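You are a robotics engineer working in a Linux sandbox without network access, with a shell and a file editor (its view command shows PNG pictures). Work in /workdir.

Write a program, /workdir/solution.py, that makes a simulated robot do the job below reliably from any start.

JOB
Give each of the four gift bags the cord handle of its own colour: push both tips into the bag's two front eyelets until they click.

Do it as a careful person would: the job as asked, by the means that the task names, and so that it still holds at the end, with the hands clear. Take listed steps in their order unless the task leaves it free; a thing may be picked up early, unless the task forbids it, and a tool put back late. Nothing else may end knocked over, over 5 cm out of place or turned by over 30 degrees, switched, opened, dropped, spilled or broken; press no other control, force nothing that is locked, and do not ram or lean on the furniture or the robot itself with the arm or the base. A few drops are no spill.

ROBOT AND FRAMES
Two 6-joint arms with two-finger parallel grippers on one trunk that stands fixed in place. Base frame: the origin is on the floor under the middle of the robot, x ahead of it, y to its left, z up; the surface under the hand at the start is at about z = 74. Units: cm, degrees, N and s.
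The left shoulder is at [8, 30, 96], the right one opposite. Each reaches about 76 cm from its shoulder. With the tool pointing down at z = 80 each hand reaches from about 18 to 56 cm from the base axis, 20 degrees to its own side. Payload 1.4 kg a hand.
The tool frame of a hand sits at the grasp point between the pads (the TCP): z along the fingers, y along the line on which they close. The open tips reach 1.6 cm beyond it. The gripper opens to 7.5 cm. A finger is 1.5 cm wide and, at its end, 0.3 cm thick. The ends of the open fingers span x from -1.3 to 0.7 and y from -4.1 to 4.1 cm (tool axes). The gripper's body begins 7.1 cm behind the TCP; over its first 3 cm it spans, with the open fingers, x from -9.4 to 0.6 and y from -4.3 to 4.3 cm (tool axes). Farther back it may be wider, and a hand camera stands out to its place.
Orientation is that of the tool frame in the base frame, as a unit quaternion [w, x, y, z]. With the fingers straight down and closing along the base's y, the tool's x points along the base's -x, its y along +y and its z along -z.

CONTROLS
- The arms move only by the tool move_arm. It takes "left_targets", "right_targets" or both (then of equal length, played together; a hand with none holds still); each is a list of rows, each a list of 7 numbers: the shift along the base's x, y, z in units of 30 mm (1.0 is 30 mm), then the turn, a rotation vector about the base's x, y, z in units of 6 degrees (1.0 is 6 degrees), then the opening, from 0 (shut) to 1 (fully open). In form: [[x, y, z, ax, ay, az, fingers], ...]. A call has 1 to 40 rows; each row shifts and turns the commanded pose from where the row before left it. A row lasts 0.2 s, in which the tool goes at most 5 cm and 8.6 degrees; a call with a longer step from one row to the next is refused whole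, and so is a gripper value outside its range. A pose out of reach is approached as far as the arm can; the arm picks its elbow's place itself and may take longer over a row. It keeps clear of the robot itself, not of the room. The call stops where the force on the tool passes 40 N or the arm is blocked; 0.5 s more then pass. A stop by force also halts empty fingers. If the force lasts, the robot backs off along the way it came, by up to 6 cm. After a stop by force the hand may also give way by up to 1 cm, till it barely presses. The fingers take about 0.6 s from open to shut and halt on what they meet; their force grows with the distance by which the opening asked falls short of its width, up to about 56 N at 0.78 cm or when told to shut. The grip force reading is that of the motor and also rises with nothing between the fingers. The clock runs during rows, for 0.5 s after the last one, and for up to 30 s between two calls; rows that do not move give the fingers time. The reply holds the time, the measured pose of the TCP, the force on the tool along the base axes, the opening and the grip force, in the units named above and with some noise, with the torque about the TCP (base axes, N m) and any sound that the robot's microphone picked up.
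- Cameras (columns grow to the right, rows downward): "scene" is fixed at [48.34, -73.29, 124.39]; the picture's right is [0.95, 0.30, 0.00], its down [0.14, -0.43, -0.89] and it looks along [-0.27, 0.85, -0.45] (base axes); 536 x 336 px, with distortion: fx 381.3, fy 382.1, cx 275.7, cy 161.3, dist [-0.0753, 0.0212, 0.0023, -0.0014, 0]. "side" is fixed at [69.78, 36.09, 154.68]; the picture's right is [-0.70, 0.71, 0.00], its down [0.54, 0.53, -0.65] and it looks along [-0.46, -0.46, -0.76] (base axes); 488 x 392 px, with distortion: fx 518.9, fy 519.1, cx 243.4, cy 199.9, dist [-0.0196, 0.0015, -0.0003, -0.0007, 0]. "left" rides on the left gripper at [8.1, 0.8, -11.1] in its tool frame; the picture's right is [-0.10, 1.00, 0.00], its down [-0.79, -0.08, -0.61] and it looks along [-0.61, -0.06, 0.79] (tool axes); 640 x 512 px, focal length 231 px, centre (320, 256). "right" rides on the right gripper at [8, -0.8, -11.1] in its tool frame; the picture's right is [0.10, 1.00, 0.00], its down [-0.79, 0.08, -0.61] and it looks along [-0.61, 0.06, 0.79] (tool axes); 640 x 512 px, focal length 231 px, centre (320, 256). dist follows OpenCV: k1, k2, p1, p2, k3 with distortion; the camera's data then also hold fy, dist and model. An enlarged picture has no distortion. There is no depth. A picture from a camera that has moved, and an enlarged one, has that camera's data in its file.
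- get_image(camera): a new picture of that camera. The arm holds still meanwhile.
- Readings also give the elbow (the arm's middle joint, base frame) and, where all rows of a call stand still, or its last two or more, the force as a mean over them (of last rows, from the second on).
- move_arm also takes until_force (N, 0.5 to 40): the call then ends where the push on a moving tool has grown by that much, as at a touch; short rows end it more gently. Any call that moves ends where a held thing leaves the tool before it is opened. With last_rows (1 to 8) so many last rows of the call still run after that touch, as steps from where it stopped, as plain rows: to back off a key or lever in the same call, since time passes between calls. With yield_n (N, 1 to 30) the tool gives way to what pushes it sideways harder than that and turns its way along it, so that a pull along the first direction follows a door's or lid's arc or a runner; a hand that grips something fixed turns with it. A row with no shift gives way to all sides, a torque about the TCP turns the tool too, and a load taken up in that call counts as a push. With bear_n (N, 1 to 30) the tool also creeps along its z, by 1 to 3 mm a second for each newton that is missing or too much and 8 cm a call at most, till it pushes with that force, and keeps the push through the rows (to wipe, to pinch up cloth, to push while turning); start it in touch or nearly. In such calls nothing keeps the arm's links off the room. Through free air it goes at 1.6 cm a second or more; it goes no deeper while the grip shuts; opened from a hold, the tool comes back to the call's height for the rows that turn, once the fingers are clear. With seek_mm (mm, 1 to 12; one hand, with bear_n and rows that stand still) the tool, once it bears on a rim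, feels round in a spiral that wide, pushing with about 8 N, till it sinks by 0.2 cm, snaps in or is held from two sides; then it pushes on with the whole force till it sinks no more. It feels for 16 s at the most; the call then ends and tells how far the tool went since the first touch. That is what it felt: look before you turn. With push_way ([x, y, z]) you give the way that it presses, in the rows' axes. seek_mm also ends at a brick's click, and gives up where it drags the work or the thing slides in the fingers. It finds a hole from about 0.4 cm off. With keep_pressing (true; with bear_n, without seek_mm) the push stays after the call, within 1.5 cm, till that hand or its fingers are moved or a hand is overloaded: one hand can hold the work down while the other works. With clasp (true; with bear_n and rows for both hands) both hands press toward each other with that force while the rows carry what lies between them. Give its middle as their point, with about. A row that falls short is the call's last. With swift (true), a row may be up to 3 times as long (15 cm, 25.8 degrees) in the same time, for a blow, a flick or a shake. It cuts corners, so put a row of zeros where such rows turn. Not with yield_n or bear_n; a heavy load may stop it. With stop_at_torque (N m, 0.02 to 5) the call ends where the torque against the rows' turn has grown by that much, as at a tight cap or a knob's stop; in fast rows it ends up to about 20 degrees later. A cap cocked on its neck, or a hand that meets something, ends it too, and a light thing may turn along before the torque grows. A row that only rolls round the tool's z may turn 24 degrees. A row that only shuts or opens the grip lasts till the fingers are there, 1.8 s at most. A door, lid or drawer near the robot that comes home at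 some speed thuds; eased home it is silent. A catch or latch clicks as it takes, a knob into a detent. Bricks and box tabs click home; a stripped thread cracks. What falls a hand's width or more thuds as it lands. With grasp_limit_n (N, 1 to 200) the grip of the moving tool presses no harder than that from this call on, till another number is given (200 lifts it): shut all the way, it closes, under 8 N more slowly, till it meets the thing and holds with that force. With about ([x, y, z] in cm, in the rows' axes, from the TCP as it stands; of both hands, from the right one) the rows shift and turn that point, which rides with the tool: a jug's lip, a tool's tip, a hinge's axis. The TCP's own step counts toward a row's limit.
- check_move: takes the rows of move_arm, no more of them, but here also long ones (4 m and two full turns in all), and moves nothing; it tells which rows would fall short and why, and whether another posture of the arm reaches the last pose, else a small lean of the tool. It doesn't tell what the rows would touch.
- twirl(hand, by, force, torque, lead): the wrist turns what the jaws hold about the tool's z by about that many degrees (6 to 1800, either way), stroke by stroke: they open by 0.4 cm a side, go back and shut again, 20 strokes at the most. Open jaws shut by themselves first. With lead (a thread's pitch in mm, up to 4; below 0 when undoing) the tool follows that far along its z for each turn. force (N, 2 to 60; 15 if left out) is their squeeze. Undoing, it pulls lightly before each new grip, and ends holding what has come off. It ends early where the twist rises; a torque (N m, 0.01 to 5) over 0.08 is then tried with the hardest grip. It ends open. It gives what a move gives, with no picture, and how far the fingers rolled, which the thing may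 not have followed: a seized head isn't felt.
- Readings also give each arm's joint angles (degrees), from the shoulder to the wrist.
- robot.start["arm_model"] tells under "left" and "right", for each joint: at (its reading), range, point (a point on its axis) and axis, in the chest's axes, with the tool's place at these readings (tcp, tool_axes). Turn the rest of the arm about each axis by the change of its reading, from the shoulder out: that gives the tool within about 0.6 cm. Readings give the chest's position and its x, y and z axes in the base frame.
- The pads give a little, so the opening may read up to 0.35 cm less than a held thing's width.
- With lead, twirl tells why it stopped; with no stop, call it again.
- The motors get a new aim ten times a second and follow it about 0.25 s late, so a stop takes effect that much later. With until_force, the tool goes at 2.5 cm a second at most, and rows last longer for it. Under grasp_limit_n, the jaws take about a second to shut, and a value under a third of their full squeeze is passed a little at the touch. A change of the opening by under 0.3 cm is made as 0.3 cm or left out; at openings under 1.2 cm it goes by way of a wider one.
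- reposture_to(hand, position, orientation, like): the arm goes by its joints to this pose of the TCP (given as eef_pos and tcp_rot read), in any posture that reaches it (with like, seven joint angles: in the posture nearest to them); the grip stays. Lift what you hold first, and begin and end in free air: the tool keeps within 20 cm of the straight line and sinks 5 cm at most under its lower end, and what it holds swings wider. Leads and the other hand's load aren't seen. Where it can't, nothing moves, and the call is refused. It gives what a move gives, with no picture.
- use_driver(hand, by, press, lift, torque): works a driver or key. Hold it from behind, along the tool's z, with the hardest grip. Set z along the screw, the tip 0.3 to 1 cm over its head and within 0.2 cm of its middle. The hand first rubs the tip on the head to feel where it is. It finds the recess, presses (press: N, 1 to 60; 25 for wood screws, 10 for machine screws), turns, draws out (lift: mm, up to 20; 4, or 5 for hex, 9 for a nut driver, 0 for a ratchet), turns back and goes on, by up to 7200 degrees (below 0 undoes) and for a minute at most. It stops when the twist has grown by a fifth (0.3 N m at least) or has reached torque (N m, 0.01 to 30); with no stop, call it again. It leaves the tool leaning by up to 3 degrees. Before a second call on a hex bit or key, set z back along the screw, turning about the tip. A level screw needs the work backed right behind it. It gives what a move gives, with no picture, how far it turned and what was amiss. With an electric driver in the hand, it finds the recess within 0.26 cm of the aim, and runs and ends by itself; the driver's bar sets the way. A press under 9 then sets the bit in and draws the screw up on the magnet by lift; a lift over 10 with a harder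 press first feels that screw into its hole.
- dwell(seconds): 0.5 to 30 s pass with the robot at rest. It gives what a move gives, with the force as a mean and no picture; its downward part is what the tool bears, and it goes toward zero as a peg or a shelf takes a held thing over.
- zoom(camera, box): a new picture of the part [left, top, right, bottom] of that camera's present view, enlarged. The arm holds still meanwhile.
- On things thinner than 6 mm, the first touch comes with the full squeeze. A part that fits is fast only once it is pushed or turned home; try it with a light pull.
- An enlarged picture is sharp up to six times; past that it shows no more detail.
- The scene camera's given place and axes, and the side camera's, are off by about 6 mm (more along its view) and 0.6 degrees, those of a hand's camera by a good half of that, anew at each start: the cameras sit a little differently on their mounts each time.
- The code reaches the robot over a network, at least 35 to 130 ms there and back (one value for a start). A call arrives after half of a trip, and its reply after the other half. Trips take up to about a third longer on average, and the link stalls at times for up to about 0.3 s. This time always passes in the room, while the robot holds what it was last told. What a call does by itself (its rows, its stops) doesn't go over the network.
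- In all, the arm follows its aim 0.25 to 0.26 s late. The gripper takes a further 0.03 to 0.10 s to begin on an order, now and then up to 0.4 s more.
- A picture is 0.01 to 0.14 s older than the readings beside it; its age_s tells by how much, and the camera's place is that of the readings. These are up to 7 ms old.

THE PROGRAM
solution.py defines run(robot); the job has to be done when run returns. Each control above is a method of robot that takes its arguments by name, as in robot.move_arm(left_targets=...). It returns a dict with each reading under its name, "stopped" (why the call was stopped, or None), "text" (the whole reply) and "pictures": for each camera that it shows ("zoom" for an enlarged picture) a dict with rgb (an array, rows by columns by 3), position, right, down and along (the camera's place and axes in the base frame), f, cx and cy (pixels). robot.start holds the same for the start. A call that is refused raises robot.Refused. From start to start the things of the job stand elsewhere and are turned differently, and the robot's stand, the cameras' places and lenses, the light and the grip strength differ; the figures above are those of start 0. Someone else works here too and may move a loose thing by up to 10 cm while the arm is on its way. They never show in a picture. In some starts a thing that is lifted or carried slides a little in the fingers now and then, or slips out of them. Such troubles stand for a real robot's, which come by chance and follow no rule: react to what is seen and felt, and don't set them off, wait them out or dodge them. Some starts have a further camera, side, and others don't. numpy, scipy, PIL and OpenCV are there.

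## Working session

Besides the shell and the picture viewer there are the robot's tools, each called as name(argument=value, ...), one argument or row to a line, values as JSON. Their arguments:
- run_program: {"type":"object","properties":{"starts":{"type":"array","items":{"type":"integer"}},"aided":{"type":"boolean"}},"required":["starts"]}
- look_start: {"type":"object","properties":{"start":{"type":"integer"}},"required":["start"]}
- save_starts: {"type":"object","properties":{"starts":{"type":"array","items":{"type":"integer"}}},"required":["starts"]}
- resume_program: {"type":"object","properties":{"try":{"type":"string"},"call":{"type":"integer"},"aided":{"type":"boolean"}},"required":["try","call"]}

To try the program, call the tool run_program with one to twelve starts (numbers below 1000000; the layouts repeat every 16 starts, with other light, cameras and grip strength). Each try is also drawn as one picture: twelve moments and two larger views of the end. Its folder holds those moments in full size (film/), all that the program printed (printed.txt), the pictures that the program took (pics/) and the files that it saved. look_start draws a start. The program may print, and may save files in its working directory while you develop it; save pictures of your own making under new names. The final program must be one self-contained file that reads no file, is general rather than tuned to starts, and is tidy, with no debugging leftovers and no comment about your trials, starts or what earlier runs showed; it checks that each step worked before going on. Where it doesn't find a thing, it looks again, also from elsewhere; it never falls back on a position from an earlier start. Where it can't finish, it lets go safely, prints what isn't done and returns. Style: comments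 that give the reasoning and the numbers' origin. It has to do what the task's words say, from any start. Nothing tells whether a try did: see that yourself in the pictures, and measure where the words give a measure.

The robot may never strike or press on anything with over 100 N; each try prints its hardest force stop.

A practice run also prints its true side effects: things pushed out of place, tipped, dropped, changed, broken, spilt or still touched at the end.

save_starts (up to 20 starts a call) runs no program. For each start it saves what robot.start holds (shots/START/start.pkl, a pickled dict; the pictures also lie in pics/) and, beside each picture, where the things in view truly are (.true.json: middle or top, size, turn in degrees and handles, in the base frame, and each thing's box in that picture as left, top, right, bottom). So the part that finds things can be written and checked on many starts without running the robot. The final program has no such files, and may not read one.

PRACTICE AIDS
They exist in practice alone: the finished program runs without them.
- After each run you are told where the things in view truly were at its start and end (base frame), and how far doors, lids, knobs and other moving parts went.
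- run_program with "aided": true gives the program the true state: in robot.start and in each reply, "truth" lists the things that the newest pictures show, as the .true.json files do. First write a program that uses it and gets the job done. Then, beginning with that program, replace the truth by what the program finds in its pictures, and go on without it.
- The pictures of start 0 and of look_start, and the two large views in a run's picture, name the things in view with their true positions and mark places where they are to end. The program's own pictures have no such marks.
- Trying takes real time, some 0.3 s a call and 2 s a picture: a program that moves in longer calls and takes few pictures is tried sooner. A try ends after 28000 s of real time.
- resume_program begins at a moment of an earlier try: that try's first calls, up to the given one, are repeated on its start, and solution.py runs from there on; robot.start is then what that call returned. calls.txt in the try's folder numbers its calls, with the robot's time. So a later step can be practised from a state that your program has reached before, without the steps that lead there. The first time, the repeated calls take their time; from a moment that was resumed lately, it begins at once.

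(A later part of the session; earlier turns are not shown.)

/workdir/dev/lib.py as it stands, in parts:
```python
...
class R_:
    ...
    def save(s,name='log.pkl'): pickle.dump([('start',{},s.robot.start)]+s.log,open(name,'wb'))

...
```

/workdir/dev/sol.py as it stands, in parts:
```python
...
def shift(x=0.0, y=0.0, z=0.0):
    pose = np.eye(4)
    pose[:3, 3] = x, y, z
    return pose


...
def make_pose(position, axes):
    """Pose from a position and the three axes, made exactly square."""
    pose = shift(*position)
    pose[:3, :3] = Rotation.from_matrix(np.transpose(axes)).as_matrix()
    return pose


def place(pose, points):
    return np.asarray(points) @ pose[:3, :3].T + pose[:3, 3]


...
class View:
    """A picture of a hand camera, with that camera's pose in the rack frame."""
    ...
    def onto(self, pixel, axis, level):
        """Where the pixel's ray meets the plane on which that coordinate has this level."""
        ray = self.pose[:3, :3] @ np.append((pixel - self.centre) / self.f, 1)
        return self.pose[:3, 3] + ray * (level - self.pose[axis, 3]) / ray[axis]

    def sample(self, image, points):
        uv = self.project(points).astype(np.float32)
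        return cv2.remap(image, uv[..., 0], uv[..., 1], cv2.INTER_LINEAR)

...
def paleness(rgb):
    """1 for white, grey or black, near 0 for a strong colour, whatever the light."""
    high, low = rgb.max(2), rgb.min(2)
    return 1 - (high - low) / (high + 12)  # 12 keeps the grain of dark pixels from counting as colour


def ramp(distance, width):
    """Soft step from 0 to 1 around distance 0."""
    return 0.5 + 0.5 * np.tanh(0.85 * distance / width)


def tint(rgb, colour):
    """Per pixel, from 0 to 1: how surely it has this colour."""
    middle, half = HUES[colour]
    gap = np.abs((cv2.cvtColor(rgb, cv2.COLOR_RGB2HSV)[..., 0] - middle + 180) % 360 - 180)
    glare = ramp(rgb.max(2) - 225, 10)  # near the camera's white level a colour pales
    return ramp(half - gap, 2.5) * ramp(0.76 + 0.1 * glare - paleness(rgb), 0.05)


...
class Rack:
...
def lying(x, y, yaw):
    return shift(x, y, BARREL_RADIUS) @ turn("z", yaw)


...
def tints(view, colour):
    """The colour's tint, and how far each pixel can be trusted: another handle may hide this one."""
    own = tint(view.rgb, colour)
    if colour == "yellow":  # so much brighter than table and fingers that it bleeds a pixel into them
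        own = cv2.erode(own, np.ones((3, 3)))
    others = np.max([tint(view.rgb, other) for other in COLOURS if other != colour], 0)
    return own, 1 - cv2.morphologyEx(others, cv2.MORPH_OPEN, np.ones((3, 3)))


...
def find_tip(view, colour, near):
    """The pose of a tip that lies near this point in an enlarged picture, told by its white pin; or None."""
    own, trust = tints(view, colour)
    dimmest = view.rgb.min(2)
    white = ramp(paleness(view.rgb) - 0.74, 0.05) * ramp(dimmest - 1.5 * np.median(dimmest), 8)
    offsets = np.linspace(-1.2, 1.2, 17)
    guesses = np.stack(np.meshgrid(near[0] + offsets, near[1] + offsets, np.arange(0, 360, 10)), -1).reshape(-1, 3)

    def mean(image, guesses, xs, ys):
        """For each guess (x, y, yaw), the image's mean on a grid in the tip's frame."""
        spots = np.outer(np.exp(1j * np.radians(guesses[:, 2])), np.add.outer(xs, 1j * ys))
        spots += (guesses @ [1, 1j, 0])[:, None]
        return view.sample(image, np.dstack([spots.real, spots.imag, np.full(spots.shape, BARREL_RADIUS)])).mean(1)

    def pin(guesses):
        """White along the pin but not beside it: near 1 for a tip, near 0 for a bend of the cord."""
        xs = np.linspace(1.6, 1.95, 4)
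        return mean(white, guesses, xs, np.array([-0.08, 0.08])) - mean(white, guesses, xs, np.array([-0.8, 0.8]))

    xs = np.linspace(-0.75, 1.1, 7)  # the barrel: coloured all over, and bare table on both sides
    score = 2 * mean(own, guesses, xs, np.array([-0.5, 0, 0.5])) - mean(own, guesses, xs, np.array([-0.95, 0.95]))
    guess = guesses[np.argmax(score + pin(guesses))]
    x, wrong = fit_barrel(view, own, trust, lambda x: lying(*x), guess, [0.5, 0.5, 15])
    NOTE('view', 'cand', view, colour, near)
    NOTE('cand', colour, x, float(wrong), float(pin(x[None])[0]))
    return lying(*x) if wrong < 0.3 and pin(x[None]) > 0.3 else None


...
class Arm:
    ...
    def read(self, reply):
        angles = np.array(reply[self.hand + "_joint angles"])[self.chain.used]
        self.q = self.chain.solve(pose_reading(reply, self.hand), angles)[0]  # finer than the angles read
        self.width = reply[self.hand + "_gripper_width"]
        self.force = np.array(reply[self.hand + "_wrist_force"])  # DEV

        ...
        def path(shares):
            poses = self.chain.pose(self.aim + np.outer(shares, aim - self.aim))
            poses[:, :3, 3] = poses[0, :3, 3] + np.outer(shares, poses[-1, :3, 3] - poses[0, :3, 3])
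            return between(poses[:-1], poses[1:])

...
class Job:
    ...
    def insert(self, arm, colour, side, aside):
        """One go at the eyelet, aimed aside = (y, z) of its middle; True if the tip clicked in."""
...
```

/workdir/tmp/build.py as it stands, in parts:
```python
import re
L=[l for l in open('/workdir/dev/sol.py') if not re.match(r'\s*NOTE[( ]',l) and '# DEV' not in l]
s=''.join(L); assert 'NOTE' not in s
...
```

View /workdir/tmp/m.png

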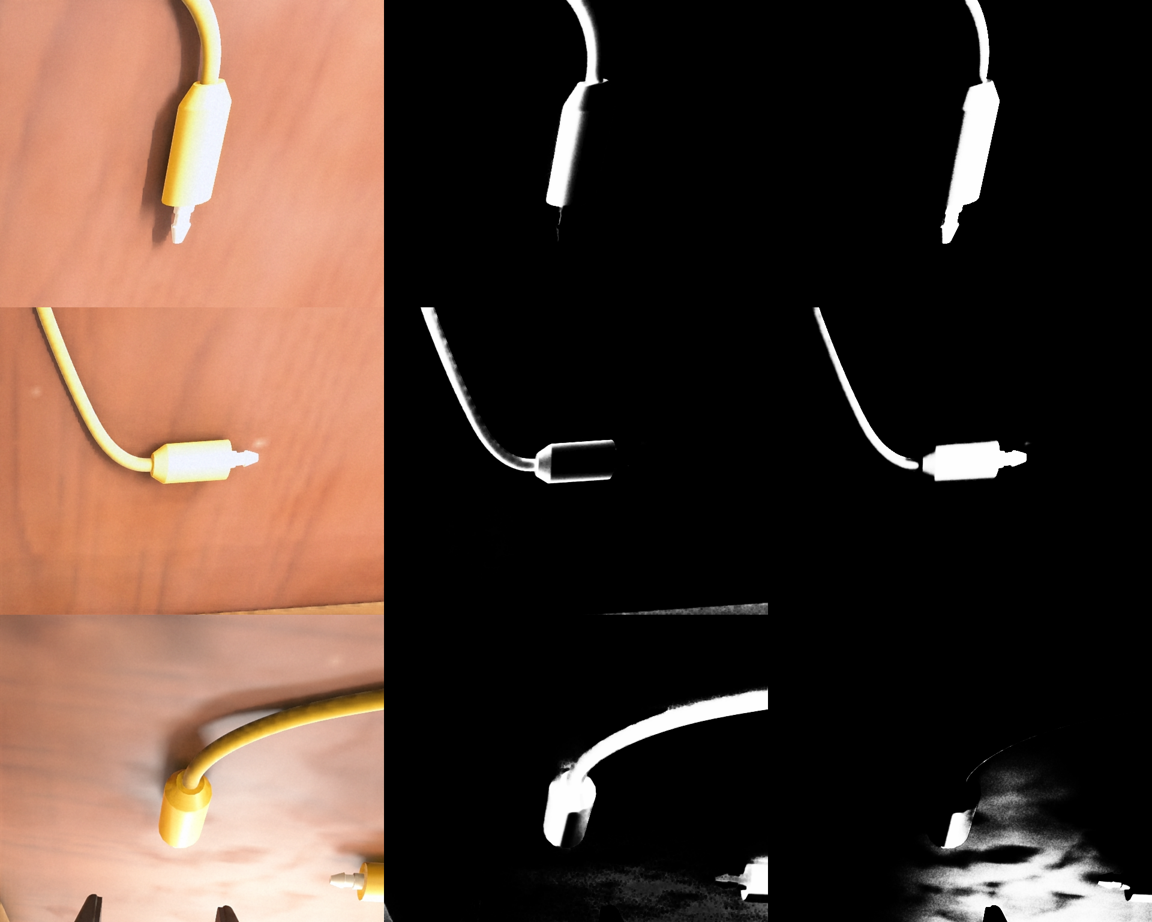

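```bash
cd /workdir; cp dev/sol.py tmp/sol_033.py; python3 - <<'EOF'
s=open('dev/sol.py').read()
def rep(a,b,n=1):
    global s
    assert s.count(a)==n,(a,s.count(a))
    s=s.replace(a,b)
rep('''def tint(rgb, colour):
''','''def glare(rgb):
    """1 near the camera's white level, where a colour pales."""
    return ramp(rgb.max(2) - 225, 10)


def burnt_out(rgb):
    """1 where no colour is left. An enlarged picture is exposed for the dark table, which does that to yellow."""
    return glare(rgb) * ramp(paleness(rgb) - 0.84, 0.05)


def tint(rgb, colour):
''')
rep('''    glare = ramp(rgb.max(2) - 225, 10)  # near the camera's white level a colour pales
    return ramp(half - gap, 2.5) * ramp(0.76 + 0.1 * glare - paleness(rgb), 0.05)
''','''    return ramp(half - gap, 2.5) * ramp(0.76 + 0.1 * glare(rgb) - paleness(rgb), 0.05)
''')
rep('''how far each pixel can be trusted: another handle may hide this one."""''','''how far each pixel can be trusted: another handle or glare may hide this one."""''')
rep('''    return own, 1 - cv2.morphologyEx(others, cv2.MORPH_OPEN, np.ones((3, 3)))
''','''    return own, (1 - cv2.morphologyEx(others, cv2.MORPH_OPEN, np.ones((3, 3)))) * (1 - burnt_out(view.rgb))
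''')
rep('''    own, trust = tints(view, colour)
    dimmest''','''    own, trust = tints(view, colour)
    body = np.minimum(1, own + burnt_out(view.rgb))
    dimmest''')
rep('''        """White along the pin but not beside it: near 1 for a tip, near 0 for a bend of the cord."""
        xs = np.linspace(1.6, 1.95, 4)
        return mean(white, guesses, xs, np.array([-0.08, 0.08])) - mean(white, guesses, xs, np.array([-0.8, 0.8]))

    xs = np.linspace(-0.75, 1.1, 7)  # the barrel: coloured all over, and bare table on both sides
    score = 2 * mean(own, guesses, xs, np.array([-0.5, 0, 0.5])) - mean(own, guesses, xs, np.array([-0.95, 0.95]))
''','''        """White along the pin but not beside it, and no coloured edge: near 1 for a tip, near 0 for a cord."""
        xs = np.linspace(1.6, 1.95, 4)
        return (mean(white, guesses, xs, [-0.08, 0.08]) - mean(white, guesses, xs, [-0.55, 0.55])
                - mean(own, guesses, xs, [-0.15, 0.15]))

    xs = np.linspace(-0.75, 1.1, 7)  # the barrel: covered all over, and bare table on both sides
    score = 2 * mean(body, guesses, xs, [-0.5, 0, 0.5]) - mean(body, guesses, xs, [-0.95, 0.95])
''')
rep("np.add.outer(xs, 1j * ys))","np.add.outer(xs, 1j * np.array(ys)))")
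open('dev/sol.py','w').write(s)
EOF
cat > tmp/ft.py <<'EOF'
"""old vs new find_tip on saved zooms, also brightened"""
import sys,json,glob,os,pickle; sys.path[:0]=['/workdir/dev','/workdir/tmp']
import numpy as np, cv2, sol, sol_033 as old
from PIL import Image
from multiprocessing import Pool
cv2.setNumThreads(1)
def cases():
    C=[]
    for d in sorted(glob.glob('/workdir/runs/02[3457]_*')+glob.glob('/workdir/runs/03[3-9]_*')):
        if not os.path.exists(d+'/notes.txt'): continue
        L=[l.split() for l in open(d+'/calls.txt') if 'move_arm' not in l]
        P=[p for p in sorted(glob.glob(d+'/pics/*.png')) if not os.path.basename(p).startswith('000')]
        M={l[0]:p for l,p in zip(L,P)}
        for l in open(d+'/notes.txt'):
            w=l.split()
            if w[1]=='cand' and 'zoom' in M.get(w[0],''): C.append((M[w[0]],w[2]))
    return C
def load(m,p,gain):
    j=json.load(open(p[:-4]+'.json')); rgb=np.array(Image.open(p))[:,:,:3].astype(float)
    j['rgb']=np.clip(rgb*gain,0,250) if gain!=1 else rgb
    v=m.View(j,m.shift(z=-74)@m.make_pose(j['position'],[j['right'],j['down'],j['along']]))
    return v,v.onto(np.array([320,256.]),2,0.6)
def fit(m,p,c,gain):
    v,near=load(m,p,gain); out=[]
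    m.NOTE=lambda *a: out.append(a) if a[0]=='cand' else None
    t=m.find_tip(v,c,near); return np.r_[out[0][2],out[0][3],out[0][4],t is not None]
def one(a):
    p,c=a; med=np.median(np.array(Image.open(p))[:,:,0])
    return p,c,med,fit(old,p,c,1),fit(sol,p,c,1),fit(old,p,c,238/med),fit(sol,p,c,238/med)
if __name__=='__main__':
    C=cases(); C=[c for i,c in enumerate(C) if c[1]=='yellow' or i%4==0]
    with Pool(os.cpu_count()) as P: R=P.map(one,C)
    pickle.dump(R,open('/workdir/tmp/ft.pkl','wb'))
    def same(a,b): return a[5]==b[5] and (not a[5] or np.hypot(*(a-b)[:2])<0.15 and abs((a[2]-b[2]+180)%360-180)<5)
    print(len(R),'table red median',np.percentile([r[2] for r in R],[0,10,50,90,100]))
    print('new differs from old',sum(not same(r[3],r[4]) for r in R),'; bright: old off',sum(not same(r[4],r[5]) for r in R),'new off',sum(not same(r[4],r[6]) for r in R))
    np.set_printoptions(precision=2,suppress=True,linewidth=200)
    for r in R:
        if not same(r[3],r[4]): print('A',r[0][14:-9],r[1],r[2],r[3],r[4])
    for r in [r for r in R if not same(r[4],r[6])][:14]: print('B',r[0][14:-9],r[1],r[2],r[4],r[6])
    print('pin scores of accepted',np.percentile([r[4][4] for r in R if r[4][5]],[0,1,5,50]),'rejected',np.sort([r[4][4] for r in R if not r[4][5]]))
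EOF
nproc; time python3 tmp/ft.py
```

```text
2
293 table red median [105.  119.2 160.  209.8 245. ]
new differs from old 48 ; bright: old off 110 new off 21
A 023_start27/pics/473 yellow 135.0 [ 49.34   4.05 229.78   0.15   0.52   1.  ] [ 49.31   4.02 230.73   0.15   0.25   0.  ]
A 023_start27/pics/479 yellow 124.0 [ 49.53   3.99 229.75   0.15   0.49   1.  ] [ 49.37   3.88 235.17   0.19   0.97   1.  ]
A 023_start27/pics/485 yellow 123.0 [ 49.45   3.82 229.22   0.15   0.42   1.  ] [ 49.43   3.81 229.87   0.16   0.     0.  ]
A 024_start21/pics/015 yellow 189.0 [ 37.29  15.76 328.35   0.1    0.99   1.  ] [ 37.32  15.94 324.45   0.     0.99   1.  ]
A 024_start27/pics/186 red 158.0 [46.97 20.03 13.98  0.01  0.45  1.  ] [46.97 20.03 13.97  0.01  0.28  0.  ]
A 025_start250009/pics/014 yellow 192.0 [34.94 15.91 -3.06  0.09  0.5   1.  ] [34.86 16.18 -4.64  0.02  0.99  1.  ]
A 025_start250009/pics/084 red 160.0 [ 45.   -10.8   22.46   0.04   0.57   1.  ] [ 45.   -10.8   22.45   0.04   0.22   0.  ]
A 025_start371211/pics/032 yellow 157.0 [34.45 10.61  3.05  0.04  0.44  1.  ] [34.45 10.61  3.05  0.04 -0.22  0.  ]
A 025_start371211/pics/033 yellow 147.0 [35.03  5.7   4.07  0.03  0.57  1.  ] [35.03  5.7   4.07  0.03  0.08  0.  ]
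A 025_start371211/pics/264 yellow 170.0 [ 40.02   9.22 309.02   0.02   0.74   1.  ] [ 40.02   9.23 308.9    0.02   0.18   0.  ]
A 025_start512013/pics/015 yellow 207.0 [37.26 13.95  1.74  0.11  0.5   1.  ] [37.18 14.18  0.69  0.01  0.99  1.  ]
A 025_start512013/pics/326 yellow 191.0 [ 40.85  11.58 235.99   0.32  -0.     0.  ] [ 40.93  12.1  278.18   0.07   1.     1.  ]
A 025_start640006/pics/014 yellow 209.0 [30.85 25.65  5.87  0.13  0.15  0.  ] [30.82 25.85  7.72  0.02  0.87  1.  ]
A 025_start640006/pics/170 yellow 221.0 [30.83 25.54  5.09  0.1   0.    0.  ] [30.75 25.79  7.3   0.01  0.95  1.  ]
A 025_start640006/pics/239 yellow 237.0 [28.78 29.19  9.81  0.11  0.    0.  ] [28.76 29.44 13.84  0.02  0.86  1.  ]
A 025_start640006/pics/241 yellow 221.0 [28.79 29.22  9.73  0.09  0.    0.  ] [28.67 29.5  11.14  0.04  0.76  1.  ]
A 025_start640006/pics/290 yellow 199.0 [30.76 25.76  1.99  0.21  0.08  0.  ] [30.84 25.93  7.02  0.01  0.94  1.  ]
A 025_start640006/pics/291 yellow 203.0 [35.63 20.37 14.51  0.19  0.25  0.  ] [35.6  20.59 17.44  0.01  1.    1.  ]
A 025_start640006/pics/308 yellow 207.0 [35.16 20.67  3.4   0.15 -0.5   0.  ] [35.54 20.99 17.16  0.02  1.    1.  ]
A 025_start777708/pics/014 yellow 221.0 [42.88 25.07 15.34  0.12 -0.5   0.  ] [43.01 25.44 26.21  0.03  1.    1.  ]
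A 025_start777708/pics/015 yellow 206.0 [40.56 29.81 21.43  0.14 -0.22  0.  ] [40.61 30.09 27.03  0.04  0.98  1.  ]
A 025_start777708/pics/156 yellow 207.0 [38.94 30.13 13.58  0.15 -0.31  0.  ] [39.82 30.72 25.3   0.02  1.    1.  ]
A 025_start777708/pics/229 yellow 187.0 [ 38.7   11.74 342.48   0.07   0.5    1.  ] [ 38.67  12.04 340.25   0.03   0.99   1.  ]
A 027_start859210/pics/014 yellow 197.0 [ 38.72  20.91 338.36   0.08   0.82   1.  ] [ 38.72  21.14 335.27   0.02   0.99   1.  ]
A 033_start6003/pics/014 yellow 239.0 [37.54 16.78  0.22  0.09  0.16  0.  ] [37.47 17.04  1.36  0.01  0.99  1.  ]
A 033_start6003/pics/015 yellow 243.0 [37.51 21.76  3.63  0.08  0.53  1.  ] [37.42 22.01  1.5   0.01  0.96  1.  ]
A 033_start7019/pics/014 yellow 223.0 [36.6  10.6   4.01  0.08 -0.5   0.  ] [36.51 11.31  2.07  0.02  0.99  1.  ]
A 033_start7019/pics/015 yellow 208.0 [36.46  6.19 -8.03  0.14  0.23  0.  ] [36.75  6.37  2.19  0.01  1.    1.  ]
A 033_start7019/pics/089 yellow 220.0 [ 35.81  11.43 -17.25   0.13  -0.5    0.  ] [36.56 11.74  1.77  0.01  0.94  1.  ]
A 033_start7019/pics/169 yellow 235.0 [36.66 10.11  1.2   0.08 -0.31  0.  ] [36.54 10.59 -0.38  0.05  0.5   1.  ]
A 033_start7019/pics/170 yellow 224.0 [37.51  5.42 -7.65  0.07 -0.07  0.  ] [36.82  5.87  2.76  0.01  0.89  1.  ]
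A 033_start7019/pics/171 yellow 219.0 [36.83  5.62 -0.58  0.11 -0.    0.  ] [36.82  5.87  2.78  0.    0.89  1.  ]
A 033_start7019/pics/285 yellow 232.0 [38.06 10.25 -6.17  0.06  0.    0.  ] [36.49 10.7   2.6   0.01  0.89  1.  ]
A 033_start7019/pics/286 yellow 221.0 [43.43  5.3  90.51  0.13  1.    1.  ] [43.44  7.07 88.34  0.    1.    1.  ]
A 033_start7019/pics/306 yellow 229.0 [36.45 10.69  0.4   0.1   0.2   0.  ] [36.47 10.89  2.46  0.    0.91  1.  ]
A 033_start7019/pics/307 yellow 216.0 [43.37  5.32 82.78  0.13  1.    1.  ] [43.47  7.12 92.1   0.01  1.    1.  ]
A 033_start7019/pics/308 yellow 233.0 [36.43 10.68 -2.32  0.1  -0.    0.  ] [36.46 10.89  2.55  0.    0.95  1.  ]
A 033_start7019/pics/328 yellow 243.0 [36.43 10.73 -0.38  0.09  0.12  0.  ] [36.46 10.93  2.5   0.    0.97  1.  ]
A 033_start7019/pics/329 yellow 221.0 [43.85  5.44 87.39  0.14  1.    1.  ] [43.81  7.24 94.83  0.    1.    1.  ]
A 033_start7019/pics/348 yellow 241.0 [36.45 10.72  1.88  0.09  0.48  1.  ] [36.46 10.93  2.88  0.    0.96  1.  ]
A 033_start7019/pics/349 yellow 215.0 [43.46  5.69 81.46  0.13  0.98  1.  ] [43.57  7.46 94.78  0.01  1.    1.  ]
A 033_start7019/pics/372 yellow 227.0 [36.44 10.84  0.48  0.1   0.19  0.  ] [36.47 11.04  2.99  0.    0.99  1.  ]
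A 033_start7019/pics/373 yellow 229.0 [44.61  6.54 -5.52  0.07 -0.08  0.  ] [44.69  6.84  1.81  0.    1.    1.  ]
A 033_start7019/pics/376 yellow 244.0 [ 37.21  10.18 -11.3    0.07   0.     0.  ] [36.34 10.73  3.01  0.    0.88  1.  ]
A 033_start7019/pics/377 yellow 238.0 [44.43  6.33 -2.34  0.08 -0.    0.  ] [44.47  6.62  1.64  0.    0.96  1.  ]
A 033_start7019/pics/378 yellow 245.0 [44.41  6.37 -1.73  0.07 -0.    0.  ] [44.47  6.62  1.78  0.    0.95  1.  ]
A 033_start7019/pics/424 yellow 202.0 [ 43.17   2.7  338.44   0.1    0.5    1.  ] [ 43.18   2.93 337.14   0.     1.     1.  ]
A 033_start9031/pics/168 red 130.0 [ 42.37 -14.17  18.     0.05   0.51   1.  ] [ 42.37 -14.17  18.     0.05   0.15   0.  ]
B 023_start27/pics/065 red 118.0 [43.63 -6.26 -5.3   0.01  0.5   1.  ] [43.65 -6.45 -8.13  0.15 -0.17  0.  ]
B 023_start27/pics/359 yellow 121.0 [ 49.45   3.84 233.32   0.17   0.85   1.  ] [ 49.26   3.72 239.4    0.14   1.     1.  ]
B 023_start27/pics/367 yellow 117.0 [ 49.5    3.88 233.32   0.17   0.88   1.  ] [ 49.31   3.75 239.31   0.15   1.     1.  ]
B 023_start27/pics/375 yellow 119.0 [ 49.43   3.77 232.74   0.18   0.83   1.  ] [ 49.2    3.62 240.48   0.14   1.     1.  ]
B 023_start27/pics/415 yellow 115.0 [ 49.52   3.99 231.93   0.17   0.4    1.  ] [ 49.24   3.76 239.65   0.13   1.     1.  ]
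B 023_start27/pics/436 yellow 125.0 [ 49.49   3.72 234.05   0.18   0.9    1.  ] [ 49.31   3.55 238.81   0.14   1.     1.  ]
B 023_start27/pics/473 yellow 135.0 [ 49.31   4.02 230.73   0.15   0.25   0.  ] [ 48.99   3.77 239.23   0.14   1.     1.  ]
B 023_start27/pics/479 yellow 124.0 [ 49.37   3.88 235.17   0.19   0.97   1.  ] [ 49.18   3.7  239.64   0.13   1.     1.  ]
B 023_start27/pics/485 yellow 123.0 [ 49.43   3.81 229.87   0.16   0.     0.  ] [ 49.09   3.55 239.32   0.13   1.     1.  ]
B 024_start27/pics/270 yellow 136.0 [36.23 10.64  1.9   0.03  0.93  1.  ] [36.23 10.55 -4.25  0.03 -0.27  0.  ]
B 025_start100004/pics/033 green 170.0 [47.12 -1.02  6.81  0.03  0.32  1.  ] [47.12 -1.02  7.02  0.02  0.29  0.  ]
B 025_start250009/pics/084 red 160.0 [ 45.   -10.8   22.45   0.04   0.22   0.  ] [ 45.01 -10.82  21.91   0.05   0.34   1.  ]
B 025_start371211/pics/031 red 164.0 [40.5  -5.56 19.86  0.    0.9   1.  ] [40.53 -5.74 15.42  0.13 -0.24  0.  ]
B 025_start371211/pics/032 yellow 157.0 [34.45 10.61  3.05  0.04 -0.22  0.  ] [34.45 10.6   3.68  0.04  0.37  1.  ]
pin scores of accepted [0.31 0.37 0.5  0.96] rejected [-0.63 -0.22 -0.22 -0.18  0.    0.08  0.15  0.15  0.18  0.22  0.25  0.28]
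real	4m11.658s
user	8m10.159s
sys	0m6.599s
```

```bash
cd /workdir; cat > tmp/ftv.py <<'EOF'
import sys,pickle; sys.path.insert(0,'/workdir/tmp')
from ft import *
R=pickle.load(open('/workdir/tmp/ft.pkl','rb'))
sel=sorted([r for r in R if r[4][4]<0.5],key=lambda r:r[4][4])[:18]
T=[]
for r in sel:
    v,_=load(sol,r[0],1); tip=sol.lying(*r[4][:3])
    g=np.stack(np.broadcast_arrays(*np.meshgrid(np.arange(-2.2,3.2,0.025),np.arange(-1.2,1.2,0.025)),0),-1); P=sol.place(tip,g)
    d=v.rgb.min(2); white=sol.ramp(sol.paleness(v.rgb)-0.74,0.05)*sol.ramp(d-1.5*np.median(d),8); own=sol.tints(v,r[1])[0]
    a=v.sample(v.rgb,P).astype(np.uint8); b=(np.dstack([v.sample(own,P),v.sample(white,P),v.sample(white,P)])*255).astype(np.uint8)
    t=np.hstack([a,b]).copy(); cv2.putText(t,f'{r[0][14:-9]} {r[4][4]:.2f}',(2,12),0,0.4,(255,255,0)); T.append(t)
while len(T)%3: T.append(T[0]*0)
Image.fromarray(np.vstack([np.hstack(T[i:i+3]) for i in range(0,len(T),3)])).save('/workdir/tmp/m.png')
EOF
python3 tmp/ftv.py
```

```text
(no output)
```

View /workdir/tmp/m.png

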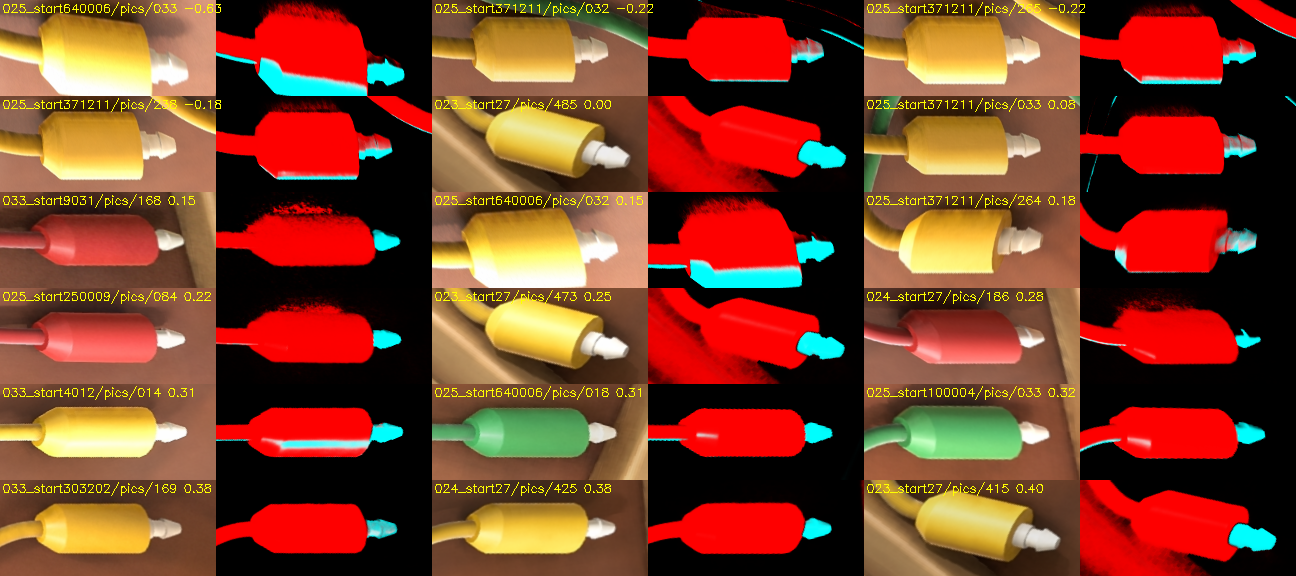

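```bash
cd /workdir && wc -l dev/sol.py solution.py && grep -n "def " dev/sol.py | head -150
```

```text
  1224 dev/sol.py
  1180 solution.py
  2404 total
46:def shift(x=0.0, y=0.0, z=0.0):
52:def turn(axis, degrees):
58:def make_pose(position, axes):
65:def place(pose, points):
69:def between(start, end):
76:def heading(pose):
80:def pointing(tilt):
88:    def __init__(self, start, hand):
103:    def links(self, q):
110:    def pose(self, q):
113:    def jacobian(self, q):
121:    def solve(self, goal, q):
142:    def __init__(self, picture, pose):
149:    def project(self, points):
153:    def onto(self, pixel, axis, level):
158:    def sample(self, image, points):
162:    def pixel_size(self, point):
166:def paleness(rgb):
172:def ramp(distance, width):
177:def glare(rgb):
182:def burnt_out(rgb):
187:def tint(rgb, colour):
194:def face_grid(at, half, step):
201:def face_print(points, blur):
203:    def radius(middle, squat):
212:def match_mark(view, pale, bag_y, at, half, reach, step):
225:def search_emblems(view):
253:    def __init__(self):
259:    def frame(self, state=None):
263:    def bag_y(self, colour):
266:    def eyelet(self, colour, side):
269:    def spot_bags(self, view):
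280:    def fit(self, arm, view, marks, spread):
284:        def misses(x):
288:        def residuals(x):
300:    def locate(self, arm, view, reach):
331:def lying(x, y, yaw):
335:def outside(view, points, pixels):
344:def fit_barrel(view, own, trust, pose_of, x, spread):
366:        def wrong(x, blur=max(0.7, band / size / 4)):
375:def tints(view, colour):
384:def find_lumps(own):
397:def find_tip(view, colour, near):
406:    def mean(image, guesses, xs, ys):
412:    def pin(guesses):
427:def measure_held(view, held):
437:    def edge(poses, x, angles, outline):
448:    def ring(poses):
451:    def rim(poses):
469:def find_fingers(view):
497:def pose_reading(reply, hand):
511:    def __init__(self, robot, rack, hand):
529:    def read(self, reply):
535:    def call(self, control, **arguments):
544:    def offsets(self):
547:    def pose(self):
550:    def from_base(self, x, y, z, yaw, tilt):
554:    def solve(self, goal):
559:    def strain(self, goals):
567:    def play(self, rows):
576:    def drive(self, aim, step):
578:        def path(shares):
591:    def point_rates(self, q, point):
596:    def move(self, goal, step=4.0, push=None):
616:    def travel(self, goal):
626:    def nudge(self, point, step, joints):
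635:    def land(self, goal):
654:    def relax(self):
658:    def grip(self, opening):
662:    def park(self):
669:    def look(self):
677:    def zoom(self, point, half):
685:    def close_up(self, point, half):
691:    def measure_mount(self):
698:            def misses(offset):
716:def holding(tilt, backward=False):
742:    def __init__(self, robot):
750:    def use(self, arm):
759:    def look_from(self, goal):
766:    def find_rack(self, arm):
776:    def scan(self, y, x=-13):
780:        def in_view(points, margin):
805:    def search(self, colour):
814:    def find_cord(self, colour):
832:    def crowding(self, points, colours):
838:    def nearness(self, hands):
848:    def cost(self, arm, hands):
851:    def free_sides(self, colour):
854:    def fitters(self, colour):
862:    def grasps(self, arm, colour, grips):
877:    def best_grasp(self, colour):
883:    def clutter(self, tips, colour):
888:    def crossings(self, colour):
897:    def best_landing(self, arm, colour):
907:    def best_place(self, arm, colour, grip, start):
923:    def best_shift(self, colour):
935:    def hover(self, arm, goal, opening):
943:    def pick(self, arm, colour, tip, grip):
950:        def seen(x):
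971:    def check_grip(self, arm, colour):
975:    def carry(self, arm, colour, pose, step=2.0):
979:    def put_down(self, arm, spot, grip):
987:    def drag_out(self, colour):
1018:    def lay_other(self, arm, colour, landing):
1036:    def tip_at(self, colour, side, depth):
1040:    def inspect(self, arm, colour, side):
1052:    def insert(self, arm, colour, side, aside):
1056:        def off():
1059:        def press(depth, force, roll=0):
1102:    def fit_tip(self, arm, colour, side):
1119:    def advance(self, colour):
1149:    def let_go(self, colour):
1164:    def review(self, colour):
1176:    def urgency(self, colour):
1185:    def work(self):
1206:def attempt(step, *arguments, tries=1):
1218:def run(robot):
```

```bash
cd /workdir && cat tmp/ft.py && cat tmp/ftv.py && diff tmp/sol_033.py dev/sol.py
```

```text
"""old vs new find_tip on saved zooms, also brightened"""
import sys,json,glob,os,pickle; sys.path[:0]=['/workdir/dev','/workdir/tmp']
import numpy as np, cv2, sol, sol_033 as old
from PIL import Image
from multiprocessing import Pool
cv2.setNumThreads(1)
def cases():
    C=[]
    for d in sorted(glob.glob('/workdir/runs/02[3457]_*')+glob.glob('/workdir/runs/03[3-9]_*')):
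        if not os.path.exists(d+'/notes.txt'): continue
        L=[l.split() for l in open(d+'/calls.txt') if 'move_arm' not in l]
        P=[p for p in sorted(glob.glob(d+'/pics/*.png')) if not os.path.basename(p).startswith('000')]
        M={l[0]:p for l,p in zip(L,P)}
        for l in open(d+'/notes.txt'):
            w=l.split()
            if w[1]=='cand' and 'zoom' in M.get(w[0],''): C.append((M[w[0]],w[2]))
    return C
def load(m,p,gain):
    j=json.load(open(p[:-4]+'.json')); rgb=np.array(Image.open(p))[:,:,:3].astype(float)
    j['rgb']=np.clip(rgb*gain,0,250) if gain!=1 else rgb
    v=m.View(j,m.shift(z=-74)@m.make_pose(j['position'],[j['right'],j['down'],j['along']]))
    return v,v.onto(np.array([320,256.]),2,0.6)
def fit(m,p,c,gain):
    v,near=load(m,p,gain); out=[]
    m.NOTE=lambda *a: out.append(a) if a[0]=='cand' else None
    t=m.find_tip(v,c,near); return np.r_[out[0][2],out[0][3],out[0][4],t is not None]
def one(a):
    p,c=a; med=np.median(np.array(Image.open(p))[:,:,0])
    return p,c,med,fit(old,p,c,1),fit(sol,p,c,1),fit(old,p,c,238/med),fit(sol,p,c,238/med)
if __name__=='__main__':
    C=cases(); C=[c for i,c in enumerate(C) if c[1]=='yellow' or i%4==0]
    with Pool(os.cpu_count()) as P: R=P.map(one,C)
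    pickle.dump(R,open('/workdir/tmp/ft.pkl','wb'))
    def same(a,b): return a[5]==b[5] and (not a[5] or np.hypot(*(a-b)[:2])<0.15 and abs((a[2]-b[2]+180)%360-180)<5)
    print(len(R),'table red median',np.percentile([r[2] for r in R],[0,10,50,90,100]))
    print('new differs from old',sum(not same(r[3],r[4]) for r in R),'; bright: old off',sum(not same(r[4],r[5]) for r in R),'new off',sum(not same(r[4],r[6]) for r in R))
    np.set_printoptions(precision=2,suppress=True,linewidth=200)
    for r in R:
        if not same(r[3],r[4]): print('A',r[0][14:-9],r[1],r[2],r[3],r[4])
    for r in [r for r in R if not same(r[4],r[6])][:14]: print('B',r[0][14:-9],r[1],r[2],r[4],r[6])
    print('pin scores of accepted',np.percentile([r[4][4] for r in R if r[4][5]],[0,1,5,50]),'rejected',np.sort([r[4][4] for r in R if not r[4][5]]))
import sys,pickle; sys.path.insert(0,'/workdir/tmp')
from ft import *
R=pickle.load(open('/workdir/tmp/ft.pkl','rb'))
sel=sorted([r for r in R if r[4][4]<0.5],key=lambda r:r[4][4])[:18]
T=[]
for r in sel:
    v,_=load(sol,r[0],1); tip=sol.lying(*r[4][:3])
    g=np.stack(np.broadcast_arrays(*np.meshgrid(np.arange(-2.2,3.2,0.025),np.arange(-1.2,1.2,0.025)),0),-1); P=sol.place(tip,g)
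    d=v.rgb.min(2); white=sol.ramp(sol.paleness(v.rgb)-0.74,0.05)*sol.ramp(d-1.5*np.median(d),8); own=sol.tints(v,r[1])[0]
    a=v.sample(v.rgb,P).astype(np.uint8); b=(np.dstack([v.sample(own,P),v.sample(white,P),v.sample(white,P)])*255).astype(np.uint8)
    t=np.hstack([a,b]).copy(); cv2.putText(t,f'{r[0][14:-9]} {r[4][4]:.2f}',(2,12),0,0.4,(255,255,0)); T.append(t)
while len(T)%3: T.append(T[0]*0)
Image.fromarray(np.vstack([np.hstack(T[i:i+3]) for i in range(0,len(T),3)])).save('/workdir/tmp/m.png')
176a177,186
> def glare(rgb):
>     """1 near the camera's white level, where a colour pales."""
>     return ramp(rgb.max(2) - 225, 10)
> 
> 
> def burnt_out(rgb):
>     """1 where no colour is left. An enlarged picture is exposed for the dark table, which does that to yellow."""
>     return glare(rgb) * ramp(paleness(rgb) - 0.84, 0.05)
> 
> 
181,182c191
<     glare = ramp(rgb.max(2) - 225, 10)  # near the camera's white level a colour pales
<     return ramp(half - gap, 2.5) * ramp(0.76 + 0.1 * glare - paleness(rgb), 0.05)
---
>     return ramp(half - gap, 2.5) * ramp(0.76 + 0.1 * glare(rgb) - paleness(rgb), 0.05)
367c376
<     """The colour's tint, and how far each pixel can be trusted: another handle may hide this one."""
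---
>     """The colour's tint, and how far each pixel can be trusted: another handle or glare may hide this one."""
372c381
<     return own, 1 - cv2.morphologyEx(others, cv2.MORPH_OPEN, np.ones((3, 3)))
---
>     return own, (1 - cv2.morphologyEx(others, cv2.MORPH_OPEN, np.ones((3, 3)))) * (1 - burnt_out(view.rgb))
390a400
>     body = np.minimum(1, own + burnt_out(view.rgb))
398c408
<         spots = np.outer(np.exp(1j * np.radians(guesses[:, 2])), np.add.outer(xs, 1j * ys))
---
>         spots = np.outer(np.exp(1j * np.radians(guesses[:, 2])), np.add.outer(xs, 1j * np.array(ys)))
403c413
<         """White along the pin but not beside it: near 1 for a tip, near 0 for a bend of the cord."""
---
>         """White along the pin but not beside it, and no coloured edge: near 1 for a tip, near 0 for a cord."""
405c415,416
<         return mean(white, guesses, xs, np.array([-0.08, 0.08])) - mean(white, guesses, xs, np.array([-0.8, 0.8]))
---
>         return (mean(white, guesses, xs, [-0.08, 0.08]) - mean(white, guesses, xs, [-0.55, 0.55])
>                 - mean(own, guesses, xs, [-0.15, 0.15]))
407,408c418,419
<     xs = np.linspace(-0.75, 1.1, 7)  # the barrel: coloured all over, and bare table on both sides
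<     score = 2 * mean(own, guesses, xs, np.array([-0.5, 0, 0.5])) - mean(own, guesses, xs, np.array([-0.95, 0.95]))
---
>     xs = np.linspace(-0.75, 1.1, 7)  # the barrel: covered all over, and bare table on both sides
>     score = 2 * mean(body, guesses, xs, [-0.5, 0, 0.5]) - mean(body, guesses, xs, [-0.95, 0.95])
```

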